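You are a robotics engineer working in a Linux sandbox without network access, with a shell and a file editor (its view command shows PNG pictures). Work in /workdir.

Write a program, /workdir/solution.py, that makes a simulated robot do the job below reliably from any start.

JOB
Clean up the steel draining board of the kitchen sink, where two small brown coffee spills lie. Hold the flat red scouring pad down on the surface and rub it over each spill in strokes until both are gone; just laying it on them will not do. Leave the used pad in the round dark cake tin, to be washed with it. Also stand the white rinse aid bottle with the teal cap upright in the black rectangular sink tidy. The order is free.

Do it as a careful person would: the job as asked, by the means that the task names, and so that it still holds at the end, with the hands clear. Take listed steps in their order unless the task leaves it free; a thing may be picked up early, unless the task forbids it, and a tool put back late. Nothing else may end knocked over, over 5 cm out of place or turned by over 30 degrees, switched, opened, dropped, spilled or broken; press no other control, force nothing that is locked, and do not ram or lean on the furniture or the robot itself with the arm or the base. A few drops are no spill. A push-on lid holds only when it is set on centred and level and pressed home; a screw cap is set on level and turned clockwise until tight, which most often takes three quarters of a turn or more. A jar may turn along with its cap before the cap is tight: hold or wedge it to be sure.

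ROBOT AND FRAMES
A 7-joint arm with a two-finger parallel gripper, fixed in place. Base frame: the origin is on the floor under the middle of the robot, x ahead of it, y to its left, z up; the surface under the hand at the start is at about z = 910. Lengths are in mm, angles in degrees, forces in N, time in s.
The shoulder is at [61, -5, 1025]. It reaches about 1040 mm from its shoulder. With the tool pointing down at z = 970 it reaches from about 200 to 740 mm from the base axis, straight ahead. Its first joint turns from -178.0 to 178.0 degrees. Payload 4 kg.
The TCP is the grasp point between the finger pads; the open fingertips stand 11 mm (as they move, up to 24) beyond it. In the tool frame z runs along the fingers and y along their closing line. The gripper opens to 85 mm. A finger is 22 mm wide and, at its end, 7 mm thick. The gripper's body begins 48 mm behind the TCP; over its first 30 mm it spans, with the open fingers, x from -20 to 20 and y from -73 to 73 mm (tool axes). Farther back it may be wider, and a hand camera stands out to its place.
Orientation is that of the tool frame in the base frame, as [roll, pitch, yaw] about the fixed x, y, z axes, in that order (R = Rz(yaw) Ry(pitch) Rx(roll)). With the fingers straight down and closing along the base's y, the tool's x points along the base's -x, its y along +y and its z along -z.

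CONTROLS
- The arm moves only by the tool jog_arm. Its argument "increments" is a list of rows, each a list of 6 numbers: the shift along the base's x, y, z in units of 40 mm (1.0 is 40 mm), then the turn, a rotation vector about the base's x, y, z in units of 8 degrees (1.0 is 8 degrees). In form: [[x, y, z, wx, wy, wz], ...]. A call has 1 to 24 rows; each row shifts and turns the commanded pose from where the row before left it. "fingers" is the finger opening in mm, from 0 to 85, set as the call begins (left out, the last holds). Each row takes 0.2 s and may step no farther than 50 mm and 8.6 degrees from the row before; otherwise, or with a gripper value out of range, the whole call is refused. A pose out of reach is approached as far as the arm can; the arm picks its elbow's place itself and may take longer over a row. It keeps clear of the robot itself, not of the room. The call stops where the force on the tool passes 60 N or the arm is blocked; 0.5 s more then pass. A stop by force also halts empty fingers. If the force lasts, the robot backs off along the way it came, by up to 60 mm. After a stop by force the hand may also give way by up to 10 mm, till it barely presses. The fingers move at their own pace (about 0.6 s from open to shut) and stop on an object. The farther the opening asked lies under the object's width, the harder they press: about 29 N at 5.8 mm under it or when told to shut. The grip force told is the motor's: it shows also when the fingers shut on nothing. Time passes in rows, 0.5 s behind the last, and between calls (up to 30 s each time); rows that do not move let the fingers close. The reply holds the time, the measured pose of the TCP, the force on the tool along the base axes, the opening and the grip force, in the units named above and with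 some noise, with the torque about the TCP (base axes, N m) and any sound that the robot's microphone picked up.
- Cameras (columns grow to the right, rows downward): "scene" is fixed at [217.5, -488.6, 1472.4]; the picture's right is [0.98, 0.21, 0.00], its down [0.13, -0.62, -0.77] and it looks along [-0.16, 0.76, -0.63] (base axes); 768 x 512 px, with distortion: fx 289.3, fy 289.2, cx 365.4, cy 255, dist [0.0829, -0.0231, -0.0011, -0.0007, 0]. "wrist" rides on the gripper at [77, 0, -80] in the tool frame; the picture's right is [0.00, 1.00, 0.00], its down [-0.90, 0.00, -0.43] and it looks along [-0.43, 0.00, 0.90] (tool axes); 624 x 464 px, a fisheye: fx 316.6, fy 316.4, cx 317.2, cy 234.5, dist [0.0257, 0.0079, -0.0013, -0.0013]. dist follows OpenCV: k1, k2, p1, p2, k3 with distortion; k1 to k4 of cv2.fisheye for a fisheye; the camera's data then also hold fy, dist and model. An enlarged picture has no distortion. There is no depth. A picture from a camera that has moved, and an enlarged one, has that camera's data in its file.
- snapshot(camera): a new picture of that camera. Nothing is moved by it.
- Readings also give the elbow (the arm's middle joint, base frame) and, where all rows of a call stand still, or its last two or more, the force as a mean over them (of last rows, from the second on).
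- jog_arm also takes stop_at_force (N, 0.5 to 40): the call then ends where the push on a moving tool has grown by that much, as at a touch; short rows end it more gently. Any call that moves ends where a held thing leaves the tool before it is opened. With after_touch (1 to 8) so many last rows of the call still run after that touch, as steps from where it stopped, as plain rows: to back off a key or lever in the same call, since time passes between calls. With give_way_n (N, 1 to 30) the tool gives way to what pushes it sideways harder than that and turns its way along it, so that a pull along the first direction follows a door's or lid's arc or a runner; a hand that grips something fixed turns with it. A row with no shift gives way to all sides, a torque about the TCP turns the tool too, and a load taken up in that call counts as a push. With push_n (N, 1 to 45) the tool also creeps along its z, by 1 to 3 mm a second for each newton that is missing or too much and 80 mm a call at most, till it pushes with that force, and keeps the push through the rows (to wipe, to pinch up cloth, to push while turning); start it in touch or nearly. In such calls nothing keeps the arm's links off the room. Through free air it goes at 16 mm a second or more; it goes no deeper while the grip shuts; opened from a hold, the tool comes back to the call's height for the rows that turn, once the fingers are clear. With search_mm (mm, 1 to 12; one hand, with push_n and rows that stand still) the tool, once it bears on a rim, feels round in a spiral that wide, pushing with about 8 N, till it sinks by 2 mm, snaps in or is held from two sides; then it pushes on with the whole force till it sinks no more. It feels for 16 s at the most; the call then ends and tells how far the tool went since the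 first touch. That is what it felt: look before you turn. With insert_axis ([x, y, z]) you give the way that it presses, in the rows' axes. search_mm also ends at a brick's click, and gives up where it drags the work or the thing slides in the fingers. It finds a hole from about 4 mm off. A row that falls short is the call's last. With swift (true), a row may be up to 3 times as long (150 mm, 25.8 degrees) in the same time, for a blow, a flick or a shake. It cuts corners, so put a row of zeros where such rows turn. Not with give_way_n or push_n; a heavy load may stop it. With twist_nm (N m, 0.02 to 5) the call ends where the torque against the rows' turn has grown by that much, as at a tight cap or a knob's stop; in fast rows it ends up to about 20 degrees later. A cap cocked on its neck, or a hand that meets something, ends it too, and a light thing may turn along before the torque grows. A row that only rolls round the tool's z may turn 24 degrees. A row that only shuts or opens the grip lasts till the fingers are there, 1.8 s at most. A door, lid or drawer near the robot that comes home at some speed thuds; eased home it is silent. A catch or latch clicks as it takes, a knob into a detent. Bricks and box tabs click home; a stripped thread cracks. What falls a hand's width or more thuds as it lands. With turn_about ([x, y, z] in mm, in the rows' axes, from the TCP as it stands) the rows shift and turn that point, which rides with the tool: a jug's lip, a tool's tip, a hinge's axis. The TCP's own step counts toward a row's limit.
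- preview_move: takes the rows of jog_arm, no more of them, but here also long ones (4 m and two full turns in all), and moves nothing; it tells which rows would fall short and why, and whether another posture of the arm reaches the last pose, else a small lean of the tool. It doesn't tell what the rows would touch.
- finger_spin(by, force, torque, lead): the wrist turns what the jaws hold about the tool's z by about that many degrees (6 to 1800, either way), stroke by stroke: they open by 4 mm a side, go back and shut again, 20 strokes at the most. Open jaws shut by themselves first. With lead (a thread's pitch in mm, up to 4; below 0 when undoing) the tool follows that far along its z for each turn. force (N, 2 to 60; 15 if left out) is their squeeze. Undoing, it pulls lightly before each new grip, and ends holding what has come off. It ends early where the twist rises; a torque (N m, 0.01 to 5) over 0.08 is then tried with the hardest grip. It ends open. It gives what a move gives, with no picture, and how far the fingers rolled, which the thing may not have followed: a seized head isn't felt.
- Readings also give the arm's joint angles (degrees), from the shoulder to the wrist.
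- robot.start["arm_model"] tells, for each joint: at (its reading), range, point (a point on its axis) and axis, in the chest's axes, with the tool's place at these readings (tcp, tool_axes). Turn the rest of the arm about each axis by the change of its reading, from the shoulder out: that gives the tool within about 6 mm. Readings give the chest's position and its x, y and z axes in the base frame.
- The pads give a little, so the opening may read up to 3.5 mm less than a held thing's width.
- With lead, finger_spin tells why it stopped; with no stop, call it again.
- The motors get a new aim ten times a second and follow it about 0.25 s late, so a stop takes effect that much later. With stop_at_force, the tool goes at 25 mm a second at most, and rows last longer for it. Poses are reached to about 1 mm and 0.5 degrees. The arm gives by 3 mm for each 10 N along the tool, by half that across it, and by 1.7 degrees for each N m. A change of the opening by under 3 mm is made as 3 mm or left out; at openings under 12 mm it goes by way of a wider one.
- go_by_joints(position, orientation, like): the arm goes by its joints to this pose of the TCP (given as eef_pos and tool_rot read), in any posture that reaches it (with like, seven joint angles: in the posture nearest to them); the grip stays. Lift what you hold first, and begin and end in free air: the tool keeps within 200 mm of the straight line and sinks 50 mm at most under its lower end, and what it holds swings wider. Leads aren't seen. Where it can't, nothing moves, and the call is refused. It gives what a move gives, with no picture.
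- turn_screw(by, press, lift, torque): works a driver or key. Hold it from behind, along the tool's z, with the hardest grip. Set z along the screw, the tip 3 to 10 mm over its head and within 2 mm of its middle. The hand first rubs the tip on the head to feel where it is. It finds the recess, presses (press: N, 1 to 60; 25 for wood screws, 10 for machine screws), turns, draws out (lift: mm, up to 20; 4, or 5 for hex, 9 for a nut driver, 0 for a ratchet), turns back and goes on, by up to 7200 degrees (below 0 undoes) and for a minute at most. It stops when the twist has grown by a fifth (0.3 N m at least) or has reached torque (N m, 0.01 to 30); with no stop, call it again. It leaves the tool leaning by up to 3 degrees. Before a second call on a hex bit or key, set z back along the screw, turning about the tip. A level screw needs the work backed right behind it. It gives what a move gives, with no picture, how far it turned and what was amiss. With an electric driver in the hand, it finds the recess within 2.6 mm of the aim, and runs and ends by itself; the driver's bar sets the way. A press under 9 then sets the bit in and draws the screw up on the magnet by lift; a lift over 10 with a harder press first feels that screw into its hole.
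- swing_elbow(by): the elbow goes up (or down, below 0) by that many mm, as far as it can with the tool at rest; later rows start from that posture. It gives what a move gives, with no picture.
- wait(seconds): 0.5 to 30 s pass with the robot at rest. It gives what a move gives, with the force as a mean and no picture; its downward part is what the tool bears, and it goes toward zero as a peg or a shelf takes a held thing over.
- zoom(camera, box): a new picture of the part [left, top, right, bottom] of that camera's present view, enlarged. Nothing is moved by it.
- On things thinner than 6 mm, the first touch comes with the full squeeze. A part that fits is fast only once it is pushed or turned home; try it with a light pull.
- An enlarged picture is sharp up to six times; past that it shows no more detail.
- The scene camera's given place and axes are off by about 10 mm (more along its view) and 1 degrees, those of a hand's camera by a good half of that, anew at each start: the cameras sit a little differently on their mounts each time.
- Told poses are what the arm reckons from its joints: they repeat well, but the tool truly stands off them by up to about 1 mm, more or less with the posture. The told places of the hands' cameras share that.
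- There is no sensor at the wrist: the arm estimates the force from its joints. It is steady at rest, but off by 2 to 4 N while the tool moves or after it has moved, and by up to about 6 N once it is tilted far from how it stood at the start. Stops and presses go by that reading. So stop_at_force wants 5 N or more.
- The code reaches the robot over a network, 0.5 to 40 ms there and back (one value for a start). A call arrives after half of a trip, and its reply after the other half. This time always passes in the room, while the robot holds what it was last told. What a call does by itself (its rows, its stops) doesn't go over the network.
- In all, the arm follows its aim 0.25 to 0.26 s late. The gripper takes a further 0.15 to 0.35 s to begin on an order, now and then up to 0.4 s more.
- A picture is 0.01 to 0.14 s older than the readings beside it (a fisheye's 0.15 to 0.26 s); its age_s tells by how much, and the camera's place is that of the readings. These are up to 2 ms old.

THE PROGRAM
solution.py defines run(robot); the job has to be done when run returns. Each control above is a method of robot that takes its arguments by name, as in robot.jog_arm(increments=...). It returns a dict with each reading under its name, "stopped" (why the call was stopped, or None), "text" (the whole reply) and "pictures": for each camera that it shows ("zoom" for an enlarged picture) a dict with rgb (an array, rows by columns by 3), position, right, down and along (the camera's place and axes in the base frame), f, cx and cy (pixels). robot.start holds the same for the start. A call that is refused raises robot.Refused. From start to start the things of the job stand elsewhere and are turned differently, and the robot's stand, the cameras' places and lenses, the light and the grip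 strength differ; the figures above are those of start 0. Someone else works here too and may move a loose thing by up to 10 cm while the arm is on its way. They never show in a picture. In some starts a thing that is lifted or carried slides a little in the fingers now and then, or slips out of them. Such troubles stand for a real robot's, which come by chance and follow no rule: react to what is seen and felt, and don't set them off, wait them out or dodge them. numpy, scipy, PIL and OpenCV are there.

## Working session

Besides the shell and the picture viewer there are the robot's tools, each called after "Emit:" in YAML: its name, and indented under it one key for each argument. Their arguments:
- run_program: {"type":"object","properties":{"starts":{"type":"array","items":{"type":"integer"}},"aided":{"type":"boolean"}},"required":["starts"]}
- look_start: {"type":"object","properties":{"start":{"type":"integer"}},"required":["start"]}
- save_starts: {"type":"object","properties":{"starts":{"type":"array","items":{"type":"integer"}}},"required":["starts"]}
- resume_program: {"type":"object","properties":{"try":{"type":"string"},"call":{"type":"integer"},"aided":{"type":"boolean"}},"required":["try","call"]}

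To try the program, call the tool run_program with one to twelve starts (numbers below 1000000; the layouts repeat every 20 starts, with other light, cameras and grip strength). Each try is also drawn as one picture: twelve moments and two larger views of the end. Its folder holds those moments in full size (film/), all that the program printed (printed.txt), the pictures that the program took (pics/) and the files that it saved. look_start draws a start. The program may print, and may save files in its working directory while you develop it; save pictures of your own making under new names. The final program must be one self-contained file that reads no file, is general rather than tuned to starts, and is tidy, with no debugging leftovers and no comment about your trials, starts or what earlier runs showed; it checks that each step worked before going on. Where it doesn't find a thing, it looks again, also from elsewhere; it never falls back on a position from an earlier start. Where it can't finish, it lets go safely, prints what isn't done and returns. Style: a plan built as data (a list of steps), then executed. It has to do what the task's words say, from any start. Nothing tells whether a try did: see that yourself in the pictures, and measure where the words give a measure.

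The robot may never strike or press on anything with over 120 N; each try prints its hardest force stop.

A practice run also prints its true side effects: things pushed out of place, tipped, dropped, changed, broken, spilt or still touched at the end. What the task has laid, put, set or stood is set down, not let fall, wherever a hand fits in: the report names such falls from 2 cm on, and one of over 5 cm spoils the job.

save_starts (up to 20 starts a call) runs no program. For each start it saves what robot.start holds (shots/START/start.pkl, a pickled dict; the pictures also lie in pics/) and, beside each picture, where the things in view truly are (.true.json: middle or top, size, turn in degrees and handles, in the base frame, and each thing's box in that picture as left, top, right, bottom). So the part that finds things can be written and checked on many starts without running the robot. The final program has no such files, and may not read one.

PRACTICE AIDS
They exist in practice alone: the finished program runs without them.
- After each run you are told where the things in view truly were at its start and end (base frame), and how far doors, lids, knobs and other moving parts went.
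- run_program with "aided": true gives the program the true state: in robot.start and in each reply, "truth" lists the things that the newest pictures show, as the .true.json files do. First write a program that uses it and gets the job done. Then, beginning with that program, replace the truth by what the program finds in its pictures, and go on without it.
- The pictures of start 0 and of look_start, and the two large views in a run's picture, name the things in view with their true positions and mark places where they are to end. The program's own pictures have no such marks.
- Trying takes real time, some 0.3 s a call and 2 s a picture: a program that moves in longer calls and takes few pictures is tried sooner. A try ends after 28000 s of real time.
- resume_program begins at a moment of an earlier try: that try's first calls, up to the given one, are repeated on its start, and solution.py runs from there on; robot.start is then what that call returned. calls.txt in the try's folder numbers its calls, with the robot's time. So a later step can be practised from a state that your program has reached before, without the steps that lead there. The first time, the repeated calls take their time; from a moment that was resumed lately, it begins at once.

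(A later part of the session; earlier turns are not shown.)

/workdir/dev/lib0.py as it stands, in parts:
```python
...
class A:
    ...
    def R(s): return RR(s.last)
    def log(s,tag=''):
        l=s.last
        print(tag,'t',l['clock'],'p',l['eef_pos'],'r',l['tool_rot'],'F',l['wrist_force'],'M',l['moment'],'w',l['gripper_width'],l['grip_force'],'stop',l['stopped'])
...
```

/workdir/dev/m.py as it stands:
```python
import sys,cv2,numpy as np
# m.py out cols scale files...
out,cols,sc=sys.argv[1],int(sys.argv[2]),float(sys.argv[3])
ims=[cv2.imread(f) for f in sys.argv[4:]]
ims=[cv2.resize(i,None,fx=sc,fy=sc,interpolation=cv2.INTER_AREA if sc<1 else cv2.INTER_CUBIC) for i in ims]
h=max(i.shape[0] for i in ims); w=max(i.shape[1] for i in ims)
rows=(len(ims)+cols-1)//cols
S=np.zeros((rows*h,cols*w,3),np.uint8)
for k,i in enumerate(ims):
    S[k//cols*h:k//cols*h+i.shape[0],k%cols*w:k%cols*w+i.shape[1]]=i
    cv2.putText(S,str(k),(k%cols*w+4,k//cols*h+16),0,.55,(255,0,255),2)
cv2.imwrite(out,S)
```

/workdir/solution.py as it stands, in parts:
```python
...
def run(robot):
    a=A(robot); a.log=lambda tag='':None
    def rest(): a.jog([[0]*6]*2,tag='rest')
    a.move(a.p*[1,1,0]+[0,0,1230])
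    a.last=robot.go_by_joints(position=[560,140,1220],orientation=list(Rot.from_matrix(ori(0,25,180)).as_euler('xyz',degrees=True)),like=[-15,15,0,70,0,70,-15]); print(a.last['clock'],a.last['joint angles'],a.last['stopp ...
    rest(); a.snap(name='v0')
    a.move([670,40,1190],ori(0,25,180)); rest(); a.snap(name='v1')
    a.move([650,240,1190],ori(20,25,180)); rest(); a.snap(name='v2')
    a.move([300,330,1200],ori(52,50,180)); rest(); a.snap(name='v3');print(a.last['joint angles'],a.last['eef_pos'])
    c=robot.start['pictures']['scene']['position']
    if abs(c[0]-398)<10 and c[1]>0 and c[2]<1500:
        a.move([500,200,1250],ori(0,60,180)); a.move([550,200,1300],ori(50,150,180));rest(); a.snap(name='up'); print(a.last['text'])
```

Emit:
run_program:
  starts: [0,1,2,3,4,5,6,7,8,9]
  aided: true

```text
start 0: the program ran to its end; ended at 20 s after 13 calls; force stops 0; side effects: none; picture: runs/006_start0/film.png
truly, at the start (base frame, mm): rinse aid bottle middle [334.0, 423.0, 994.0], turned 33.0 degrees; scouring pad middle [508.0, 30.0, 913.0], turned 180.0 degrees; cake tin top [722.0, 239.0, 915.0], turned 180.0 degrees; lid middle [334.0, 423.0, 1073.0], turned 33.0 degrees; cake tin middle [722.0, 238.0, 949.0], turned 180.0 degrees; sink tidy middle [695.0, 2.0, 958.0], turned 102.0 degrees
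truly, at the end (base frame, mm): rinse aid bottle middle [334.0, 423.0, 994.0], turned 33.0 degrees; sink tidy top [701.0, -25.0, 912.0], turned 102.0 degrees; scouring pad middle [508.0, 30.0, 913.0], turned 180.0 degrees; cake tin top [722.0, 239.0, 915.0], turned 180.0 degrees; lid middle [334.0, 423.0, 1073.0], turned 33.0 degrees
truly, parts that move: soap dispenser pump slides from 0 (shut) to 13 (open) mm: -0 at the start, -0 to -0 on the way, -0 at the end; kitchen sink tap spout turns from 0 (shut) to 60 (open) degrees: 0 at the start, 0 to 0 on the way, 0 at the end
10.2 [4.6, 13.2, -22.6, 65.9, 16.0, 79.3, -25.7] None
[9.3, -23.5, -25.7, 113.3, -32.1, 41.8, 29.3] [299.8, 329.3, 1200.1]

start 1: the program ran to its end; ended at 31 s after 17 calls; force stops 0; side effects: none; picture: runs/006_start1/film.png
truly, at the start (base frame, mm): rinse aid bottle middle [431.0, 540.0, 994.0], turned 141.0 degrees; scouring pad middle [508.0, 130.0, 913.0], turned 180.0 degrees; cake tin top [722.0, 339.0, 915.0], turned 180.0 degrees; lid middle [431.0, 540.0, 1073.0], turned 141.0 degrees
truly, at the end (base frame, mm): rinse aid bottle middle [431.0, 540.0, 994.0], turned 141.0 degrees; scouring pad middle [508.0, 130.0, 913.0], turned 180.0 degrees; cake tin top [722.0, 339.0, 915.0], turned 180.0 degrees; sink tidy middle [701.0, 102.0, 958.0], turned 68.0 degrees; lid middle [431.0, 540.0, 1073.0], turned 141.0 degrees; cake tin middle [722.0, 338.0, 949.0], turned 180.0 degrees; soap dispenser pump middle [862.0, 20.0, 1071.0], slid to -0.0 (shut 0.0, open 13.0)
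truly, parts that move: soap dispenser pump slides from 0 (shut) to 13 (open) mm: -0 at the start, -0 to -0 on the way, -0 at the end; kitchen sink tap spout turns from 0 (shut) to 60 (open) degrees: 0 at the start, 0 to 0 on the way, 0 at the end
9.0 [3.7, 13.4, -23.7, 65.6, 16.0, 79.5, -25.4] None
[9.8, -23.3, -25.1, 113.5, -32.7, 41.6, 30.4] [300.2, 329.6, 1199.7]
clock: 31.5
eef_pos: [528.2, 200.7, 1279.3]
tool_rot: [-24.6, -64.9, -127.7]
wrist_force: [-7.4, 3.4, 4.3]
mean force: [-7.39, 3.49, 4.29]
moment: [-0.35, 0.89, -0.69]
gripper_width: 85.1
grip_force: 0.1
joint angles: [142.8, -62.6, 73.8, 143.1, 175.0, 86.9, -116.2]
elbow: [361.0, -216.0, 1223.9]
joints allow a turn about the tool's z of: [120.0, -300.0]
chest position: [0.1, -0.1, 1024.8]
chest axes: [[1.0, 0.0, 0.0], [0.0, 1.0, 0.0], [0.0, 0.0, 1.0]]

start 2: the program ran to its end; ended at 20 s after 13 calls; force stops 0; side effects: none; picture: runs/006_start2/film.png
truly, at the start (base frame, mm): rinse aid bottle middle [440.0, 540.0, 994.0], turned -141.0 degrees; scouring pad middle [508.0, 80.0, 913.0], turned 180.0 degrees; cake tin top [722.0, 289.0, 915.0], turned 180.0 degrees; sink tidy middle [715.0, 47.0, 958.0], turned 18.0 degrees
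truly, at the end (base frame, mm): rinse aid bottle middle [440.0, 540.0, 994.0], turned -141.0 degrees; scouring pad middle [508.0, 80.0, 913.0], turned 180.0 degrees; cake tin top [722.0, 289.0, 915.0], turned 180.0 degrees; lid middle [440.0, 540.0, 1073.0], turned -141.0 degrees
truly, parts that move: soap dispenser pump slides from 0 (shut) to 13 (open) mm: -0 at the start, -0 to -0 on the way, -0 at the end; kitchen sink tap spout turns from 0 (shut) to 60 (open) degrees: 0 at the start, 0 to 0 on the way, 0 at the end
10.1 [3.2, 13.7, -24.8, 65.3, 16.8, 79.8, -26.0] None
[9.0, -23.4, -26.2, 112.9, -31.7, 42.0, 28.9] [299.5, 329.8, 1200.4]

start 3: the program ran to its end; ended at 32 s after 17 calls; force stops 0; side effects: none; picture: runs/006_start3/film.png
truly, at the start (base frame, mm): rinse aid bottle middle [256.0, 451.0, 994.0], turned 123.0 degrees; sink tidy top [735.0, 28.0, 912.0], turned -175.0 degrees; scouring pad middle [508.0, 80.0, 913.0], turned 180.0 degrees; cake tin top [722.0, 290.0, 915.0], turned 180.0 degrees; lid middle [256.0, 451.0, 1073.0], turned 123.0 degrees
truly, at the end (base frame, mm): rinse aid bottle middle [256.0, 451.0, 994.0], turned 123.0 degrees; scouring pad middle [508.0, 80.0, 913.0], turned 180.0 degrees; cake tin top [722.0, 290.0, 915.0], turned 180.0 degrees; cake tin middle [722.0, 288.0, 949.0], turned 180.0 degrees; lid middle [256.0, 451.0, 1073.0], turned 123.0 degrees; sink tidy middle [708.0, 25.0, 958.0], turned -175.0 degrees
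truly, parts that move: soap dispenser pump slides from 0 (shut) to 13 (open) mm: -0 at the start, -0 to -0 on the way, -0 at the end; kitchen sink tap spout turns from 0 (shut) to 60 (open) degrees: 0 at the start, 0 to 0 on the way, 0 at the end
9.4 [4.8, 13.4, -22.4, 65.4, 15.9, 79.5, -25.5] None
[9.3, -23.4, -25.8, 113.2, -31.9, 42.0, 29.3] [299.5, 329.5, 1199.8]
clock: 31.8
eef_pos: [529.8, 199.8, 1279.3]
tool_rot: [-24.7, -64.8, -127.5]
wrist_force: [6.0, -3.5, -0.1]
mean force: [6.05, -3.55, -0.11]
moment: [0.44, -0.27, 0.69]
gripper_width: 85.0
grip_force: 0.0
joint angles: [142.7, -63.4, 73.4, 143.0, 175.2, 86.4, -115.4]
elbow: [363.0, -218.1, 1219.0]
joints allow a turn about the tool's z of: [120.0, -300.0]
chest position: [-0.0, 0.1, 1024.7]
chest axes: [[1.0, 0.0, 0.0], [0.0, 1.0, 0.0], [0.0, 0.0, 1.0]]

start 4: the program ran to its end; ended at 20 s after 13 calls; force stops 0; side effects: none; picture: runs/006_start4/film.png
truly, at the start (base frame, mm): rinse aid bottle middle [347.0, 464.0, 994.0], turned -97.0 degrees; scouring pad middle [558.0, 80.0, 913.0], turned 180.0 degrees; cake tin top [772.0, 289.0, 915.0], turned 180.0 degrees; lid middle [347.0, 464.0, 1073.0], turned -97.0 degrees
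truly, at the end (base frame, mm): rinse aid bottle middle [347.0, 464.0, 994.0], turned -97.0 degrees; sink tidy top [744.0, 21.0, 912.0], turned 3.0 degrees; scouring pad middle [558.0, 80.0, 913.0], turned 180.0 degrees; cake tin top [772.0, 289.0, 915.0], turned 180.0 degrees; lid middle [347.0, 464.0, 1073.0], turned -97.0 degrees
truly, parts that move: soap dispenser pump slides from 0 (shut) to 13 (open) mm: -0 at the start, -0 to -0 on the way, -0 at the end; kitchen sink tap spout turns from 0 (shut) to 60 (open) degrees: 0 at the start, 0 to 0 on the way, 0 at the end
10.6 [5.1, 13.2, -22.1, 65.9, 16.0, 79.2, -25.5] None
[9.1, -23.1, -25.9, 112.8, -31.8, 42.4, 29.3] [300.1, 329.8, 1199.4]

start 5: the program ran to its end; ended at 17 s after 13 calls; force stops 0; side effects: none; picture: runs/006_start5/film.png
truly, at the start (base frame, mm): rinse aid bottle middle [551.0, 692.0, 994.0], turned 69.0 degrees; sink tidy top [775.0, 19.0, 912.0], turned -180.0 degrees; scouring pad middle [564.0, 92.0, 913.0], turned 161.0 degrees; cake tin top [772.0, 290.0, 915.0], turned 180.0 degrees
truly, at the end (base frame, mm): rinse aid bottle middle [551.0, 692.0, 994.0], turned 69.0 degrees; sink tidy top [775.0, 19.0, 912.0], turned -180.0 degrees; scouring pad middle [564.0, 92.0, 913.0], turned 161.0 degrees; cake tin top [772.0, 290.0, 915.0], turned 180.0 degrees
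truly, parts that move: soap dispenser pump slides from 0 (shut) to 13 (open) mm: -0 at the start, -0 to -0 on the way, -0 at the end; kitchen sink tap spout turns from 0 (shut) to 60 (open) degrees: 0 at the start, 0 to 0 on the way, 0 at the end
7.5 [3.8, 13.4, -23.6, 65.7, 16.2, 79.4, -25.8] None
[9.9, -23.3, -25.5, 113.0, -31.4, 42.0, 28.9] [299.6, 329.4, 1200.0]

start 6: the program ran to its end; ended at 21 s after 13 calls; force stops 0; side effects: none; picture: runs/006_start6/film.png
truly, at the start (base frame, mm): rinse aid bottle middle [401.0, 522.0, 994.0], turned 118.0 degrees; scouring pad middle [558.0, 130.0, 913.0], turned 180.0 degrees; cake tin top [772.0, 339.0, 915.0], turned 180.0 degrees
truly, at the end (base frame, mm): rinse aid bottle middle [401.0, 522.0, 994.0], turned 118.0 degrees; scouring pad middle [558.0, 130.0, 913.0], turned 180.0 degrees; cake tin top [772.0, 339.0, 915.0], turned 180.0 degrees; lid middle [401.0, 522.0, 1073.0], turned 118.0 degrees
truly, parts that move: soap dispenser pump slides from 0 (shut) to 13 (open) mm: -0 at the start, -0 to -0 on the way, -0 at the end; kitchen sink tap spout turns from 0 (shut) to 60 (open) degrees: 0 at the start, 0 to 0 on the way, 0 at the end
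8.9 [5.2, 13.1, -21.4, 65.8, 15.3, 79.1, -25.2] None
[9.1, -23.4, -25.7, 113.2, -32.3, 42.0, 29.9] [300.7, 328.7, 1200.1]

start 7: the program ran to its end; ended at 21 s after 13 calls; force stops 0; side effects: none; picture: runs/006_start7/film.png
truly, at the start (base frame, mm): rinse aid bottle middle [434.0, 473.0, 994.0], turned -11.0 degrees; scouring pad middle [506.0, 48.0, 913.0], turned 95.0 degrees; cake tin top [722.0, 239.0, 915.0], turned 180.0 degrees; lid middle [434.0, 473.0, 1073.0], turned -11.0 degrees; cake tin middle [722.0, 238.0, 949.0], turned 180.0 degrees; sink tidy middle [704.0, -39.0, 958.0], turned 158.0 degrees
truly, at the end (base frame, mm): rinse aid bottle middle [434.0, 473.0, 994.0], turned -11.0 degrees; sink tidy top [729.0, -49.0, 912.0], turned 158.0 degrees; scouring pad middle [506.0, 48.0, 913.0], turned 95.0 degrees; cake tin top [722.0, 239.0, 915.0], turned 180.0 degrees; lid middle [434.0, 473.0, 1073.0], turned -11.0 degrees
truly, parts that move: soap dispenser pump slides from 0 (shut) to 13 (open) mm: -0 at the start, -0 to -0 on the way, -0 at the end; kitchen sink tap spout turns from 0 (shut) to 60 (open) degrees: 0 at the start, 0 to 0 on the way, 0 at the end
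10.7 [4.0, 13.3, -23.2, 65.7, 15.9, 79.3, -25.5] None
[9.5, -23.5, -25.4, 113.3, -32.3, 41.8, 29.6] [299.6, 329.5, 1200.4]

start 8: the program ran to its end; ended at 22 s after 13 calls; force stops 0; side effects: none; picture: runs/006_start8/film.png
truly, at the start (base frame, mm): rinse aid bottle middle [284.0, 583.0, 994.0], turned 119.0 degrees; scouring pad middle [508.0, 130.0, 913.0], turned 180.0 degrees; cake tin top [722.0, 339.0, 915.0], turned 180.0 degrees; sink tidy middle [709.0, 106.0, 958.0], turned 130.0 degrees
truly, at the end (base frame, mm): rinse aid bottle middle [284.0, 583.0, 994.0], turned 119.0 degrees; sink tidy top [727.0, 85.0, 912.0], turned 130.0 degrees; scouring pad middle [508.0, 130.0, 913.0], turned 180.0 degrees; cake tin top [722.0, 339.0, 915.0], turned 180.0 degrees; lid middle [284.0, 583.0, 1073.0], turned 119.0 degrees
truly, parts that move: soap dispenser pump slides from 0 (shut) to 13 (open) mm: -0 at the start, -0 to -0 on the way, -0 at the end; kitchen sink tap spout turns from 0 (shut) to 60 (open) degrees: 0 at the start, 0 to 0 on the way, 0 at the end; kitchen window catch turns from 0 (shut) to 90 (open) degrees: 0 at the start, 0 to 0 on the way, 0 at the end
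10.8 [4.6, 13.3, -22.5, 65.7, 15.7, 79.4, -25.2] None
[12.5, -22.7, -24.3, 113.3, -29.8, 40.8, 27.6] [300.4, 330.2, 1199.1]

start 9: the program ran to its end; ended at 20 s after 13 calls; force stops 0; side effects: none; picture: runs/006_start9/film.png
truly, at the start (base frame, mm): rinse aid bottle middle [397.0, 624.0, 994.0], turned -68.0 degrees; scouring pad middle [508.0, 30.0, 913.0], turned 180.0 degrees; cake tin top [722.0, 239.0, 915.0], turned 180.0 degrees; lid middle [397.0, 624.0, 1073.0], turned -68.0 degrees
truly, at the end (base frame, mm): rinse aid bottle middle [397.0, 624.0, 994.0], turned -68.0 degrees; sink tidy top [728.0, -8.0, 912.0], turned -87.0 degrees; scouring pad middle [508.0, 30.0, 913.0], turned 180.0 degrees; cake tin top [722.0, 239.0, 915.0], turned 180.0 degrees; lid middle [397.0, 624.0, 1073.0], turned -68.0 degrees
truly, parts that move: soap dispenser pump slides from 0 (shut) to 13 (open) mm: -0 at the start, -0 to -0 on the way, -0 at the end; kitchen sink tap spout turns from 0 (shut) to 60 (open) degrees: 0 at the start, 0 to 0 on the way, 0 at the end
8.9 [5.7, 13.3, -20.8, 65.4, 15.1, 79.5, -24.7] None
[9.7, -23.1, -25.7, 113.1, -31.5, 41.7, 29.1] [300.7, 330.2, 1199.6]
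```

```bash
cd /workdir; python3 - <<'E'
s=open('solution.py').read()
s=s[:s.index("    c=robot.start['pictures']")]
s=s.replace("; print(a.last['clock'],a.last['joint angles'],a.last['stopped'])","").replace(";print(a.last['joint angles'],a.last['eef_pos'])","")
open('solution.py','w').write(s)
E
python3 dev/m.py dev/o.png 2 .7 $(ls runs/006_start1/pics/*wrist.png | tail -1) $(ls runs/006_start3/pics/*wrist.png | tail -1)
```

```text
(no output)
```

View /workdir/dev/o.png

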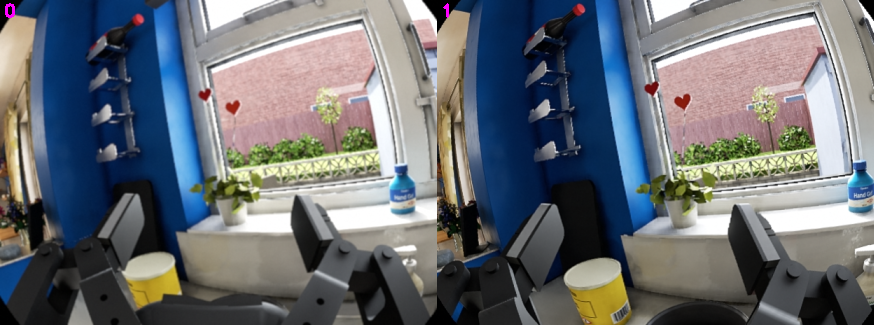

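Emit:
run_program:
  starts: [10,11,12,13,14,15,16,17,18,19]
  aided: true

```text
start 10: the program ran to its end; ended at 20 s after 13 calls; force stops 0; side effects: none; picture: runs/007_start10/film.png
truly, at the start (base frame, mm): rinse aid bottle middle [669.0, 590.0, 994.0], turned -65.0 degrees; sink tidy top [820.0, 120.0, 912.0], turned 180.0 degrees; scouring pad middle [575.0, 129.0, 913.0], turned -116.0 degrees; cake tin top [772.0, 339.0, 915.0], turned 180.0 degrees
truly, at the end (base frame, mm): rinse aid bottle middle [669.0, 590.0, 994.0], turned -65.0 degrees; sink tidy top [820.0, 120.0, 912.0], turned 180.0 degrees; scouring pad middle [575.0, 129.0, 913.0], turned -116.0 degrees; cake tin top [772.0, 339.0, 915.0], turned 180.0 degrees
truly, parts that move: soap dispenser pump slides from 0 (shut) to 13 (open) mm: -0 at the start, -0 to -0 on the way, -0 at the end; kitchen sink tap spout turns from 0 (shut) to 60 (open) degrees: 0 at the start, 0 to 0 on the way, 0 at the end

start 11: the program ran to its end; ended at 20 s after 13 calls; force stops 0; side effects: none; picture: runs/007_start11/film.png
truly, at the start (base frame, mm): rinse aid bottle middle [429.0, 593.0, 994.0], turned 170.0 degrees; scouring pad middle [525.0, 87.0, 913.0], turned -65.0 degrees; cake tin top [722.0, 289.0, 915.0], turned 180.0 degrees; sink tidy middle [706.0, 60.0, 958.0], turned -162.0 degrees
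truly, at the end (base frame, mm): rinse aid bottle middle [429.0, 593.0, 994.0], turned 170.0 degrees; scouring pad middle [525.0, 87.0, 913.0], turned -65.0 degrees; cake tin top [722.0, 289.0, 915.0], turned 180.0 degrees; lid middle [429.0, 593.0, 1073.0], turned 170.0 degrees
truly, parts that move: soap dispenser pump slides from 0 (shut) to 13 (open) mm: -0 at the start, -0 to -0 on the way, -0 at the end; kitchen sink tap spout turns from 0 (shut) to 60 (open) degrees: 0 at the start, 0 to 0 on the way, 0 at the end

start 12: the program ran to its end; ended at 18 s after 13 calls; force stops 0; side effects: none; picture: runs/007_start12/film.png
truly, at the start (base frame, mm): rinse aid bottle middle [405.0, 465.0, 994.0], turned -147.0 degrees; scouring pad middle [508.0, 80.0, 913.0], turned 180.0 degrees; cake tin top [722.0, 289.0, 915.0], turned 180.0 degrees; lid middle [405.0, 465.0, 1073.0], turned -147.0 degrees
truly, at the end (base frame, mm): rinse aid bottle middle [405.0, 465.0, 994.0], turned -147.0 degrees; sink tidy top [694.0, 34.0, 912.0], turned -75.0 degrees; scouring pad middle [508.0, 80.0, 913.0], turned 180.0 degrees; cake tin top [722.0, 289.0, 915.0], turned 180.0 degrees; lid middle [405.0, 465.0, 1073.0], turned -147.0 degrees
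truly, parts that move: soap dispenser pump slides from 0 (shut) to 13 (open) mm: -0 at the start, -0 to -0 on the way, -0 at the end; kitchen sink tap spout turns from 0 (shut) to 60 (open) degrees: 0 at the start, 0 to 0 on the way, 0 at the end

start 13: the program ran to its end; ended at 17 s after 13 calls; force stops 0; side effects: none; picture: runs/007_start13/film.png
truly, at the start (base frame, mm): rinse aid bottle middle [427.0, 529.0, 994.0], turned -57.0 degrees; scouring pad middle [560.0, 120.0, 913.0], turned -105.0 degrees; cake tin top [772.0, 339.0, 915.0], turned 180.0 degrees
truly, at the end (base frame, mm): rinse aid bottle middle [427.0, 529.0, 994.0], turned -57.0 degrees; scouring pad middle [560.0, 120.0, 913.0], turned -105.0 degrees; cake tin top [772.0, 339.0, 915.0], turned 180.0 degrees; lid middle [427.0, 529.0, 1073.0], turned -57.0 degrees
truly, parts that move: soap dispenser pump slides from 0 (shut) to 13 (open) mm: -0 at the start, -0 to -0 on the way, -0 at the end; kitchen sink tap spout turns from 0 (shut) to 60 (open) degrees: 0 at the start, 0 to 0 on the way, 0 at the end

start 14: the program ran to its end; ended at 20 s after 13 calls; force stops 0; side effects: none; picture: runs/007_start14/film.png
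truly, at the start (base frame, mm): rinse aid bottle middle [328.0, 518.0, 994.0], turned -142.0 degrees; sink tidy top [803.0, 100.0, 912.0], turned 174.0 degrees; scouring pad middle [558.0, 130.0, 913.0], turned 180.0 degrees; cake tin top [772.0, 339.0, 915.0], turned 180.0 degrees; lid middle [328.0, 518.0, 1073.0], turned -142.0 degrees
truly, at the end (base frame, mm): rinse aid bottle middle [328.0, 518.0, 994.0], turned -142.0 degrees; sink tidy top [803.0, 100.0, 912.0], turned 174.0 degrees; scouring pad middle [558.0, 130.0, 913.0], turned 180.0 degrees; cake tin top [772.0, 339.0, 915.0], turned 180.0 degrees; lid middle [328.0, 518.0, 1073.0], turned -142.0 degrees
truly, parts that move: soap dispenser pump slides from 0 (shut) to 13 (open) mm: -0 at the start, -0 to -0 on the way, -0 at the end; kitchen sink tap spout turns from 0 (shut) to 60 (open) degrees: 0 at the start, 0 to 0 on the way, 0 at the end

start 15: the program ran to its end; ended at 19 s after 13 calls; force stops 0; side effects: none; picture: runs/007_start15/film.png
truly, at the start (base frame, mm): rinse aid bottle middle [322.0, 460.0, 994.0], turned -79.0 degrees; scouring pad middle [515.0, 18.0, 913.0], turned 121.0 degrees; cake tin top [722.0, 239.0, 915.0], turned 180.0 degrees; sink tidy middle [703.0, -25.0, 958.0], turned 164.0 degrees
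truly, at the end (base frame, mm): rinse aid bottle middle [322.0, 460.0, 994.0], turned -79.0 degrees; sink tidy top [729.0, -32.0, 912.0], turned 164.0 degrees; scouring pad middle [515.0, 18.0, 913.0], turned 121.0 degrees; cake tin top [722.0, 239.0, 915.0], turned 180.0 degrees; lid middle [322.0, 460.0, 1073.0], turned -79.0 degrees
truly, parts that move: soap dispenser pump slides from 0 (shut) to 13 (open) mm: -0 at the start, -0 to -0 on the way, -0 at the end; kitchen sink tap spout turns from 0 (shut) to 60 (open) degrees: 0 at the start, 0 to 0 on the way, 0 at the end

start 16: the program ran to its end; ended at 18 s after 13 calls; force stops 0; side effects: none; picture: runs/007_start16/film.png
truly, at the start (base frame, mm): rinse aid bottle middle [528.0, 390.0, 994.0], turned -33.0 degrees; scouring pad middle [558.0, 80.0, 913.0], turned 180.0 degrees; cake tin top [772.0, 290.0, 915.0], turned 180.0 degrees; lid middle [528.0, 390.0, 1073.0], turned -33.0 degrees
truly, at the end (base frame, mm): rinse aid bottle middle [528.0, 390.0, 994.0], turned -33.0 degrees; sink tidy top [742.0, 47.0, 912.0], turned -73.0 degrees; scouring pad middle [558.0, 80.0, 913.0], turned 180.0 degrees; cake tin top [772.0, 290.0, 915.0], turned 180.0 degrees; lid middle [528.0, 390.0, 1073.0], turned -33.0 degrees
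truly, parts that move: soap dispenser pump slides from 0 (shut) to 13 (open) mm: -0 at the start, -0 to -0 on the way, -0 at the end; kitchen sink tap spout turns from 0 (shut) to 60 (open) degrees: 0 at the start, 0 to 0 on the way, 0 at the end

start 17: the program ran to its end; ended at 18 s after 13 calls; force stops 0; side effects: none; picture: runs/007_start17/film.png
truly, at the start (base frame, mm): rinse aid bottle middle [530.0, 454.0, 994.0], turned -100.0 degrees; scouring pad middle [517.0, 20.0, 913.0], turned 107.0 degrees; cake tin top [722.0, 239.0, 915.0], turned 180.0 degrees; lid middle [530.0, 454.0, 1073.0], turned -100.0 degrees
truly, at the end (base frame, mm): rinse aid bottle middle [530.0, 454.0, 994.0], turned -100.0 degrees; scouring pad middle [517.0, 20.0, 913.0], turned 107.0 degrees; cake tin top [722.0, 239.0, 915.0], turned 180.0 degrees; lid middle [530.0, 454.0, 1073.0], turned -100.0 degrees
truly, parts that move: soap dispenser pump slides from 0 (shut) to 13 (open) mm: -0 at the start, -0 to -0 on the way, -0 at the end; kitchen sink tap spout turns from 0 (shut) to 60 (open) degrees: 0 at the start, 0 to 0 on the way, 0 at the end

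start 18: the program ran to its end; ended at 20 s after 13 calls; force stops 0; side effects: none; picture: runs/007_start18/film.png
truly, at the start (base frame, mm): rinse aid bottle middle [446.0, 463.0, 994.0], turned 43.0 degrees; sink tidy top [719.0, 71.0, 912.0], turned -170.0 degrees; scouring pad middle [508.0, 80.0, 913.0], turned 180.0 degrees; cake tin top [722.0, 290.0, 915.0], turned 180.0 degrees; lid middle [446.0, 463.0, 1073.0], turned 43.0 degrees; cake tin middle [722.0, 288.0, 949.0], turned 180.0 degrees; sink tidy middle [692.0, 66.0, 958.0], turned -170.0 degrees
truly, at the end (base frame, mm): rinse aid bottle middle [446.0, 463.0, 994.0], turned 43.0 degrees; sink tidy top [719.0, 71.0, 912.0], turned -170.0 degrees; scouring pad middle [508.0, 80.0, 913.0], turned 180.0 degrees; cake tin top [722.0, 290.0, 915.0], turned 180.0 degrees; lid middle [446.0, 463.0, 1073.0], turned 43.0 degrees
truly, parts that move: soap dispenser pump slides from 0 (shut) to 13 (open) mm: -0 at the start, -0 to -0 on the way, -0 at the end; kitchen sink tap spout turns from 0 (shut) to 60 (open) degrees: 0 at the start, 0 to 0 on the way, 0 at the end

start 19: the program ran to its end; ended at 20 s after 13 calls; force stops 0; side effects: none; picture: runs/007_start19/film.png
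truly, at the start (base frame, mm): rinse aid bottle middle [455.0, 624.0, 994.0], turned 157.0 degrees; sink tidy top [769.0, -58.0, 913.0], turned 173.0 degrees; scouring pad middle [490.0, 26.0, 913.0], turned -82.0 degrees; cake tin top [729.0, 170.0, 913.0], turned 90.0 degrees; cake tin middle [729.0, 170.0, 947.0], turned 90.0 degrees
truly, at the end (base frame, mm): rinse aid bottle middle [455.0, 624.0, 994.0], turned 157.0 degrees; sink tidy top [769.0, -58.0, 913.0], turned 173.0 degrees; scouring pad middle [490.0, 26.0, 913.0], turned -82.0 degrees; cake tin top [729.0, 170.0, 913.0], turned 90.0 degrees; lid middle [455.0, 624.0, 1073.0], turned 157.0 degrees
truly, parts that move: soap dispenser pump slides from 0 (shut) to 13 (open) mm: -0 at the start, -0 to -0 on the way, -0 at the end; kitchen sink tap spout turns from 0 (shut) to 60 (open) degrees: 0 at the start, 0 to 0 on the way, 0 at the end
```

```bash
cd /workdir; ls runs | tr '\n' ' '; cat > dev/data.py <<'E'
import pickle, glob, numpy as np
def load(i,name):
    d=glob.glob(f'/workdir/runs/00[67]_start{i}')[0]
    return pickle.load(open(f'{d}/{name}.pkl','rb'))
def truth(i):
    T={}
    for n in ('v0','v1','v2','v3'):
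        for x in load(i,n)['truth']:
            T[x['name']+('_top' if 'top' in x else '')]=x
    t=T.get('sink tidy')
    if 'sink tidy_top' not in T and t:
        a=np.radians(t['yaw']); T['sink tidy_top']={'top':[t['centre'][0]-27.5*np.cos(a),t['centre'][1]-27.5*np.sin(a),912],'yaw':t['yaw']}
    return T
E
python3 - <<'E'
import sys; sys.path.insert(0,'dev')
from data import *
import cv2
ims=[]
for i in range(20):
    im=cv2.resize(load(i,'v0')['pictures']['wrist']['rgb'],None,fx=.6,fy=.6,interpolation=cv2.INTER_AREA); cv2.putText(im,str(i),(5,20),0,.7,(255,0,255),2); ims.append(im)
    T=truth(i); print(i,T['sink tidy_top']['top'],T['sink tidy_top']['yaw'],end=' | ')
cv2.imwrite('dev/o.png',np.vstack([np.hstack(ims[k:k+5]) for k in range(0,20,5)])[...,::-1])
E
```

```text
002_start0 003_start0 004_start0 005_start0 006_start0 006_start1 006_start2 006_start3 006_start4 006_start5 006_start6 006_start7 006_start8 006_start9 007_start10 007_start11 007_start12 007_start13 007_start14 007_start15 007_start16 007_start17 007_start18 007_start19 0 [701.0, -25.0, 912.0] 102.0 | 1 [691.0, 77.0, 912.0] 68.0 | 2 [689.0, 39.0, 912.0] 18.0 | 3 [735.0, 28.0, 912.0] -175.0 | 4 [744.0, 21.0, 912.0] 3.0 | 5 [775.0, 19.0, 912.0] -180.0 | 6 [752.0, 82.0, 912.0] 70.0 | 7 [729.0, -49.0, 912.0] 158.0 | 8 [727.0, 85.0, 912.0] 130.0 | 9 [728.0, -8.0, 912.0] -87.0 | 10 [820.0, 120.0, 912.0] 180.0 | 11 [732.0, 69.0, 912.0] -162.0 | 12 [694.0, 34.0, 912.0] -75.0 | 13 [777.0, 118.0, 912.0] -113.0 | 14 [803.0, 100.0, 912.0] 174.0 | 15 [729.0, -32.0, 912.0] 164.0 | 16 [742.0, 47.0, 912.0] -73.0 | 17 [679.0, -28.0, 912.0] 16.0 | 18 [719.0, 71.0, 912.0] -170.0 | 19 [769.0, -58.0, 913.0] 173.0 | 
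```

View /workdir/dev/o.png

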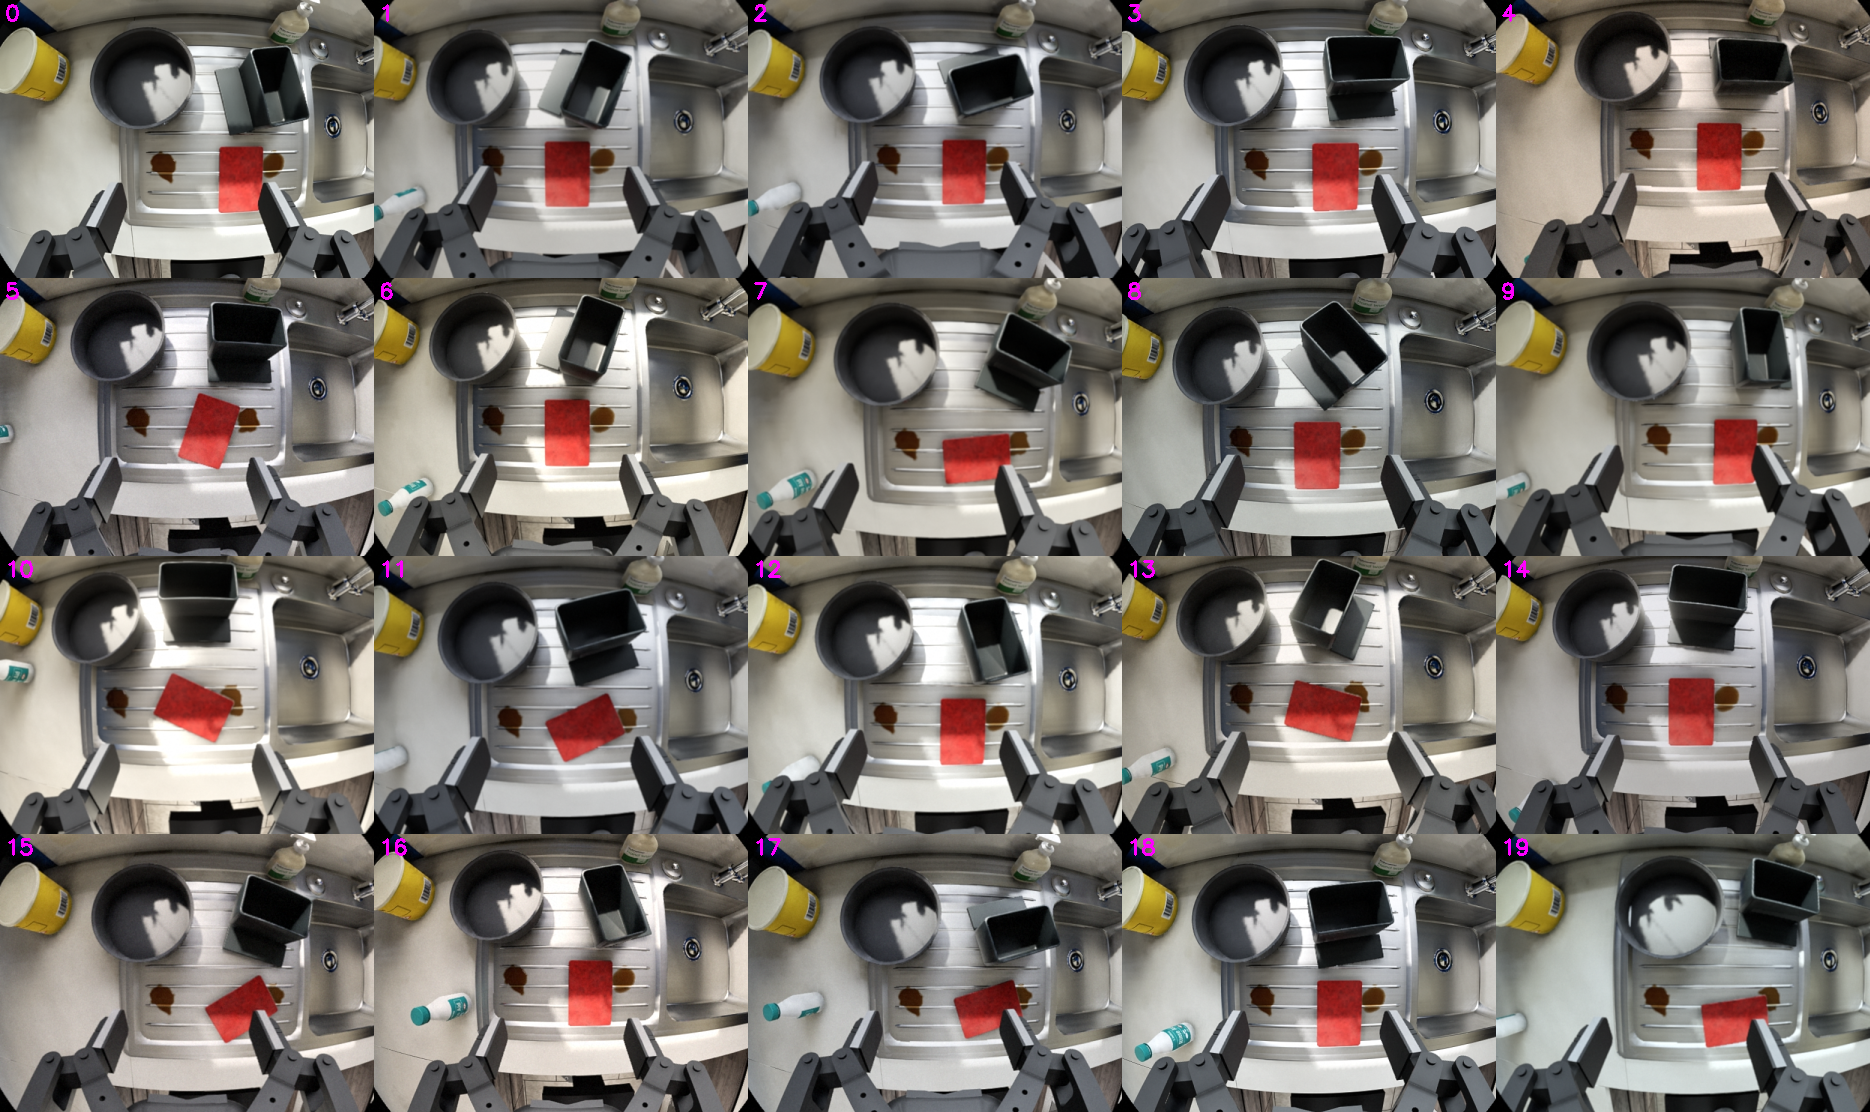

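```bash
cd /workdir; mkdir -p src; cat > src/10_view.py <<'E'
# ---------------------------------------------------------------- cameras

def tool_axes(reply):
    return Rotation.from_euler("xyz", reply["tool_rot"], degrees=True).as_matrix()


class View:
    """A picture with its camera. `mount` (shift and turn in the tool frame) corrects a hand camera's told pose."""

    def __init__(self, reply, camera="wrist", mount=None):
        pic = reply["pictures"][camera]
        self.reply, self.camera, self.rgb = reply, camera, np.ascontiguousarray(pic["rgb"])
        self.tcp, self.tool = np.array(reply["eef_pos"], float), tool_axes(reply)
        self.opening = reply["gripper_width"]
        self.origin = np.array(pic["position"], float)
        self.axes = np.column_stack([pic["right"], pic["down"], pic["along"]]).astype(float)
        if mount is not None:
            self.origin = self.origin + self.tool @ mount[:3]
            self.axes = Rotation.from_rotvec(self.tool @ mount[3:], degrees=True).as_matrix() @ self.axes
        self.focal = np.array([pic["f"], pic.get("fy", pic["f"])], float)
        self.centre = np.array([pic["cx"], pic["cy"]], float)
        self.fisheye = pic.get("model") == "fisheye"
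        self.dist = np.array(pic.get("dist", np.zeros(5)), float)

    def _bend(self, angle):
        k, a2 = self.dist, angle * angle
        return angle * (1 + a2 * (k[0] + a2 * (k[1] + a2 * (k[2] + a2 * k[3]))))

    def project(self, points):
        """Pixels of base-frame points (any leading shape)."""
        q = (np.asarray(points, float) - self.origin) @ self.axes
        if self.fisheye:
            r = np.hypot(q[..., 0], q[..., 1]) + 1e-9
            xy = q[..., :2] * (self._bend(np.minimum(np.arctan2(r, q[..., 2]), 1.6)) / r)[..., None]
        else:
            k1, k2, p1, p2, k3 = self.dist
            x, y = (q[..., i] / np.maximum(q[..., 2], 1e-3) for i in (0, 1))
            r2 = np.minimum(x * x + y * y, 3.0)
            s = 1 + r2 * (k1 + r2 * (k2 + r2 * k3))
            xy = np.stack([x * s + 2 * p1 * x * y + p2 * (r2 + 2 * x * x),
                           y * s + p1 * (r2 + 2 * y * y) + 2 * p2 * x * y], -1)
        return xy * self.focal + self.centre

    def rays(self, pixels):
        """Unit base-frame directions of pixels (n by 2)."""
        xy = (np.asarray(pixels, float).reshape(-1, 2) - self.centre) / self.focal
        if self.fisheye:
            r = np.linalg.norm(xy, axis=1) + 1e-9
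            table = np.linspace(0, 1.6, 400)
            angle = np.interp(r, self._bend(table), table)
            q = np.column_stack([xy * (np.sin(angle) / r)[:, None], np.cos(angle)])
        else:
            xy = cv2.undistortPoints(xy[:, None], np.eye(3), self.dist)[:, 0]
            q = np.column_stack([xy, np.ones(len(xy))])
        return q @ self.axes.T / np.linalg.norm(q, axis=1, keepdims=True)

    def on_level(self, pixels, z):
        """Where the pixels' rays meet the level plane at height z."""
        d = self.rays(pixels)
        return self.origin + d * ((z - self.origin[2]) / np.minimum(d[:, 2], -1e-3))[:, None]

    def in_tool(self, points):
        return self.tcp + np.asarray(points, float) @ self.tool.T

    @functools.cached_property
    def clear(self):
        """Mask of the pixels that show the room, not the hand or the lens's dark corners."""
        rows, cols = self.rgb.shape[:2]
        mask = np.ones((rows, cols), np.uint8)
        if self.camera == "scene":
            return mask > 0
        if self.fisheye:
            v, u = np.ogrid[:rows, :cols]
            mask[np.hypot(u - self.centre[0], v - self.centre[1]) > 1.08 * self.focal[0]] = 0
        half = self.opening / 2
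        tip = fingertip_length(self.opening) + 2
        solids = [box_corners((-32, 32), (-48, 48), (-90, -46))]
        for s in (1, -1):
            solids += [box_corners((-13, 13), (s * (half - 1.5), s * (half + 11)), (tip - 42, tip)),
                       np.vstack([box_corners((-16, 16), (s * (half + 1), s * (half + 34)), (tip - 50, tip - 33)),
                                  box_corners((-21, 21), (s * 8, s * 76), (-85, -65))])]
        for solid in solids:
            outline = self.project(self.in_tool(dense_edges(solid)))
            cv2.fillConvexPoly(mask, cv2.convexHull(np.clip(outline, -4000, 4000).astype(np.int32)), 0)
        return mask > 0

    @functools.cached_property
    def log_grey(self):
        grey = self.rgb.astype(np.float32).mean(2)
        return np.log(cv2.GaussianBlur(grey, (0, 0), 0.7) + 25)

    def sample(self, image, pixels):
        """Bilinear values of an image at pixels; zero outside."""
        pixels = np.asarray(pixels, np.float32)
        return ndimage.map_coordinates(image, [pixels[..., 1], pixels[..., 0]], order=1, output=np.float32)

    def sees(self, pixels):
        return self.sample(self.clear.astype(np.float32), pixels) > 0.99


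def fingertip_length(opening):
    """How far the fingertips stand beyond the TCP."""
    return float(np.interp(opening, [0, 20, 40, 50, 60, 70, 85], [24, 23.6, 22, 20.6, 18.6, 16, 11]))


def box_corners(xs, ys, zs):
    return np.array(list(itertools.product(xs, ys, zs)), float)


def dense_edges(corners):
    """Points along all lines between the corners of a convex solid."""
    a, b = np.triu_indices(len(corners), 1)
    t = np.linspace(0, 1, 5)[:, None, None]
    return (corners[a] * t + corners[b] * (1 - t)).reshape(-1, 3)
E
cat > src/00_head.py <<'E'
import functools
import itertools
from dataclasses import dataclass

import cv2
import numpy as np
from scipy import ndimage, optimize
from scipy.spatial.transform import Rotation


E
cat > dev/t1.py <<'E'
import sys; sys.path.insert(0,'/workdir/dev')
from data import *
for f in sorted(glob.glob('/workdir/src/*.py')): exec(open(f).read())
ims=[]
for i in (0,1,7,10):
    v=View(load(i,'v3')); im=cv2.resize(v.rgb,None,fx=4,fy=4,interpolation=cv2.INTER_CUBIC)
    for s in (1,-1):
        c=box_corners((-11,11),(s*42.6,s*49.6),(-26.5,11)); uv=(v.project(v.in_tool(c))+.5)*4-.5
        for a in range(8):
            for b in range(a):
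                if bin(a^b).count('1')==1: cv2.line(im,tuple(uv[a].astype(int)),tuple(uv[b].astype(int)),(255,0,0),1)
    ims.append(im[250*4:450*4,90*4:230*4])
cv2.imwrite('/workdir/dev/o.png',np.hstack(ims)[...,::-1])
E
python3 dev/t1.py
```

```text
Traceback (most recent call last):
  File "/workdir/dev/t1.py", line 6, in <module>
    v=View(load(i,'v3')); im=cv2.resize(v.rgb,None,fx=4,fy=4,interpolation=cv2.INTER_CUBIC)
  File "<string>", line 13, in __init__
KeyError: 'eef_pos'
```

View /workdir/dev/o.png

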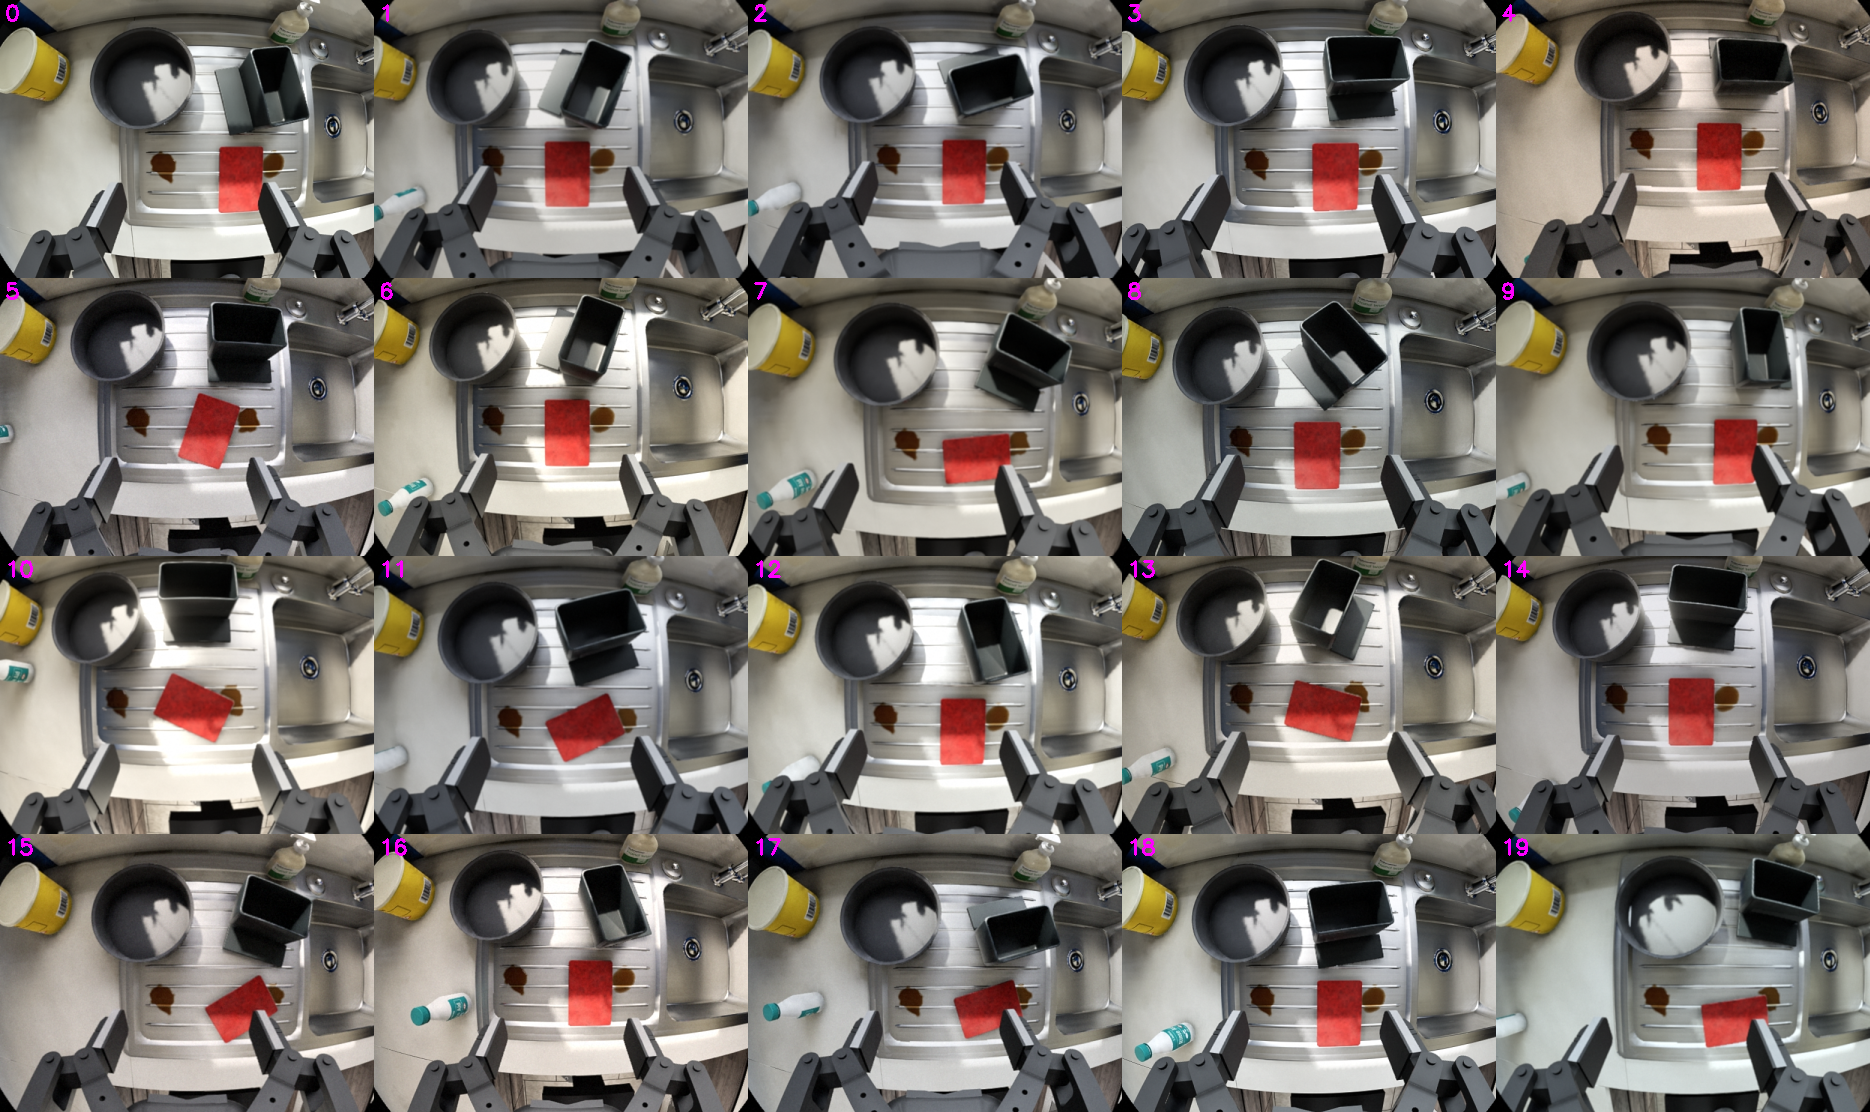

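```bash
cd /workdir; cat > dev/data.py <<'E'
import pickle, glob, numpy as np
from scipy.spatial.transform import Rotation as Rot
def load(i,name):
    d=glob.glob(f'/workdir/runs/00[67]_start{i}')[0]
    r=pickle.load(open(f'{d}/{name}.pkl','rb'))
    s=pickle.load(open(f'/workdir/shots/{i}/start.pkl','rb'))
    R0=Rot.from_euler('xyz',s['tool_rot'],degrees=True).as_matrix(); w=s['pictures']['wrist']
    A0=np.column_stack([w['right'],w['down'],w['along']]); t=R0.T@(w['position']-s['eef_pos']); C=R0.T@A0
    w=r['pictures']['wrist']; R=Rot.from_matrix(np.column_stack([w['right'],w['down'],w['along']])@C.T)
    r['eef_pos']=list(w['position']-R.as_matrix()@t); r['tool_rot']=list(R.as_euler('xyz',degrees=True)); r['gripper_width']=85.2
    return r
def truth(i):
    T={}
    for n in ('v0','v1','v2','v3'):
        for x in load(i,n)['truth']:
            T[x['name']+('_top' if 'top' in x else '')]=x
    return T
E
python3 dev/t1.py; python3 - <<'E'
import cv2
im=cv2.imread('/workdir/dev/o.png'); cv2.imwrite('/workdir/dev/o.png',cv2.resize(im,None,fx=.7,fy=.7,interpolation=cv2.INTER_AREA))
E
```

```text
(no output)
```

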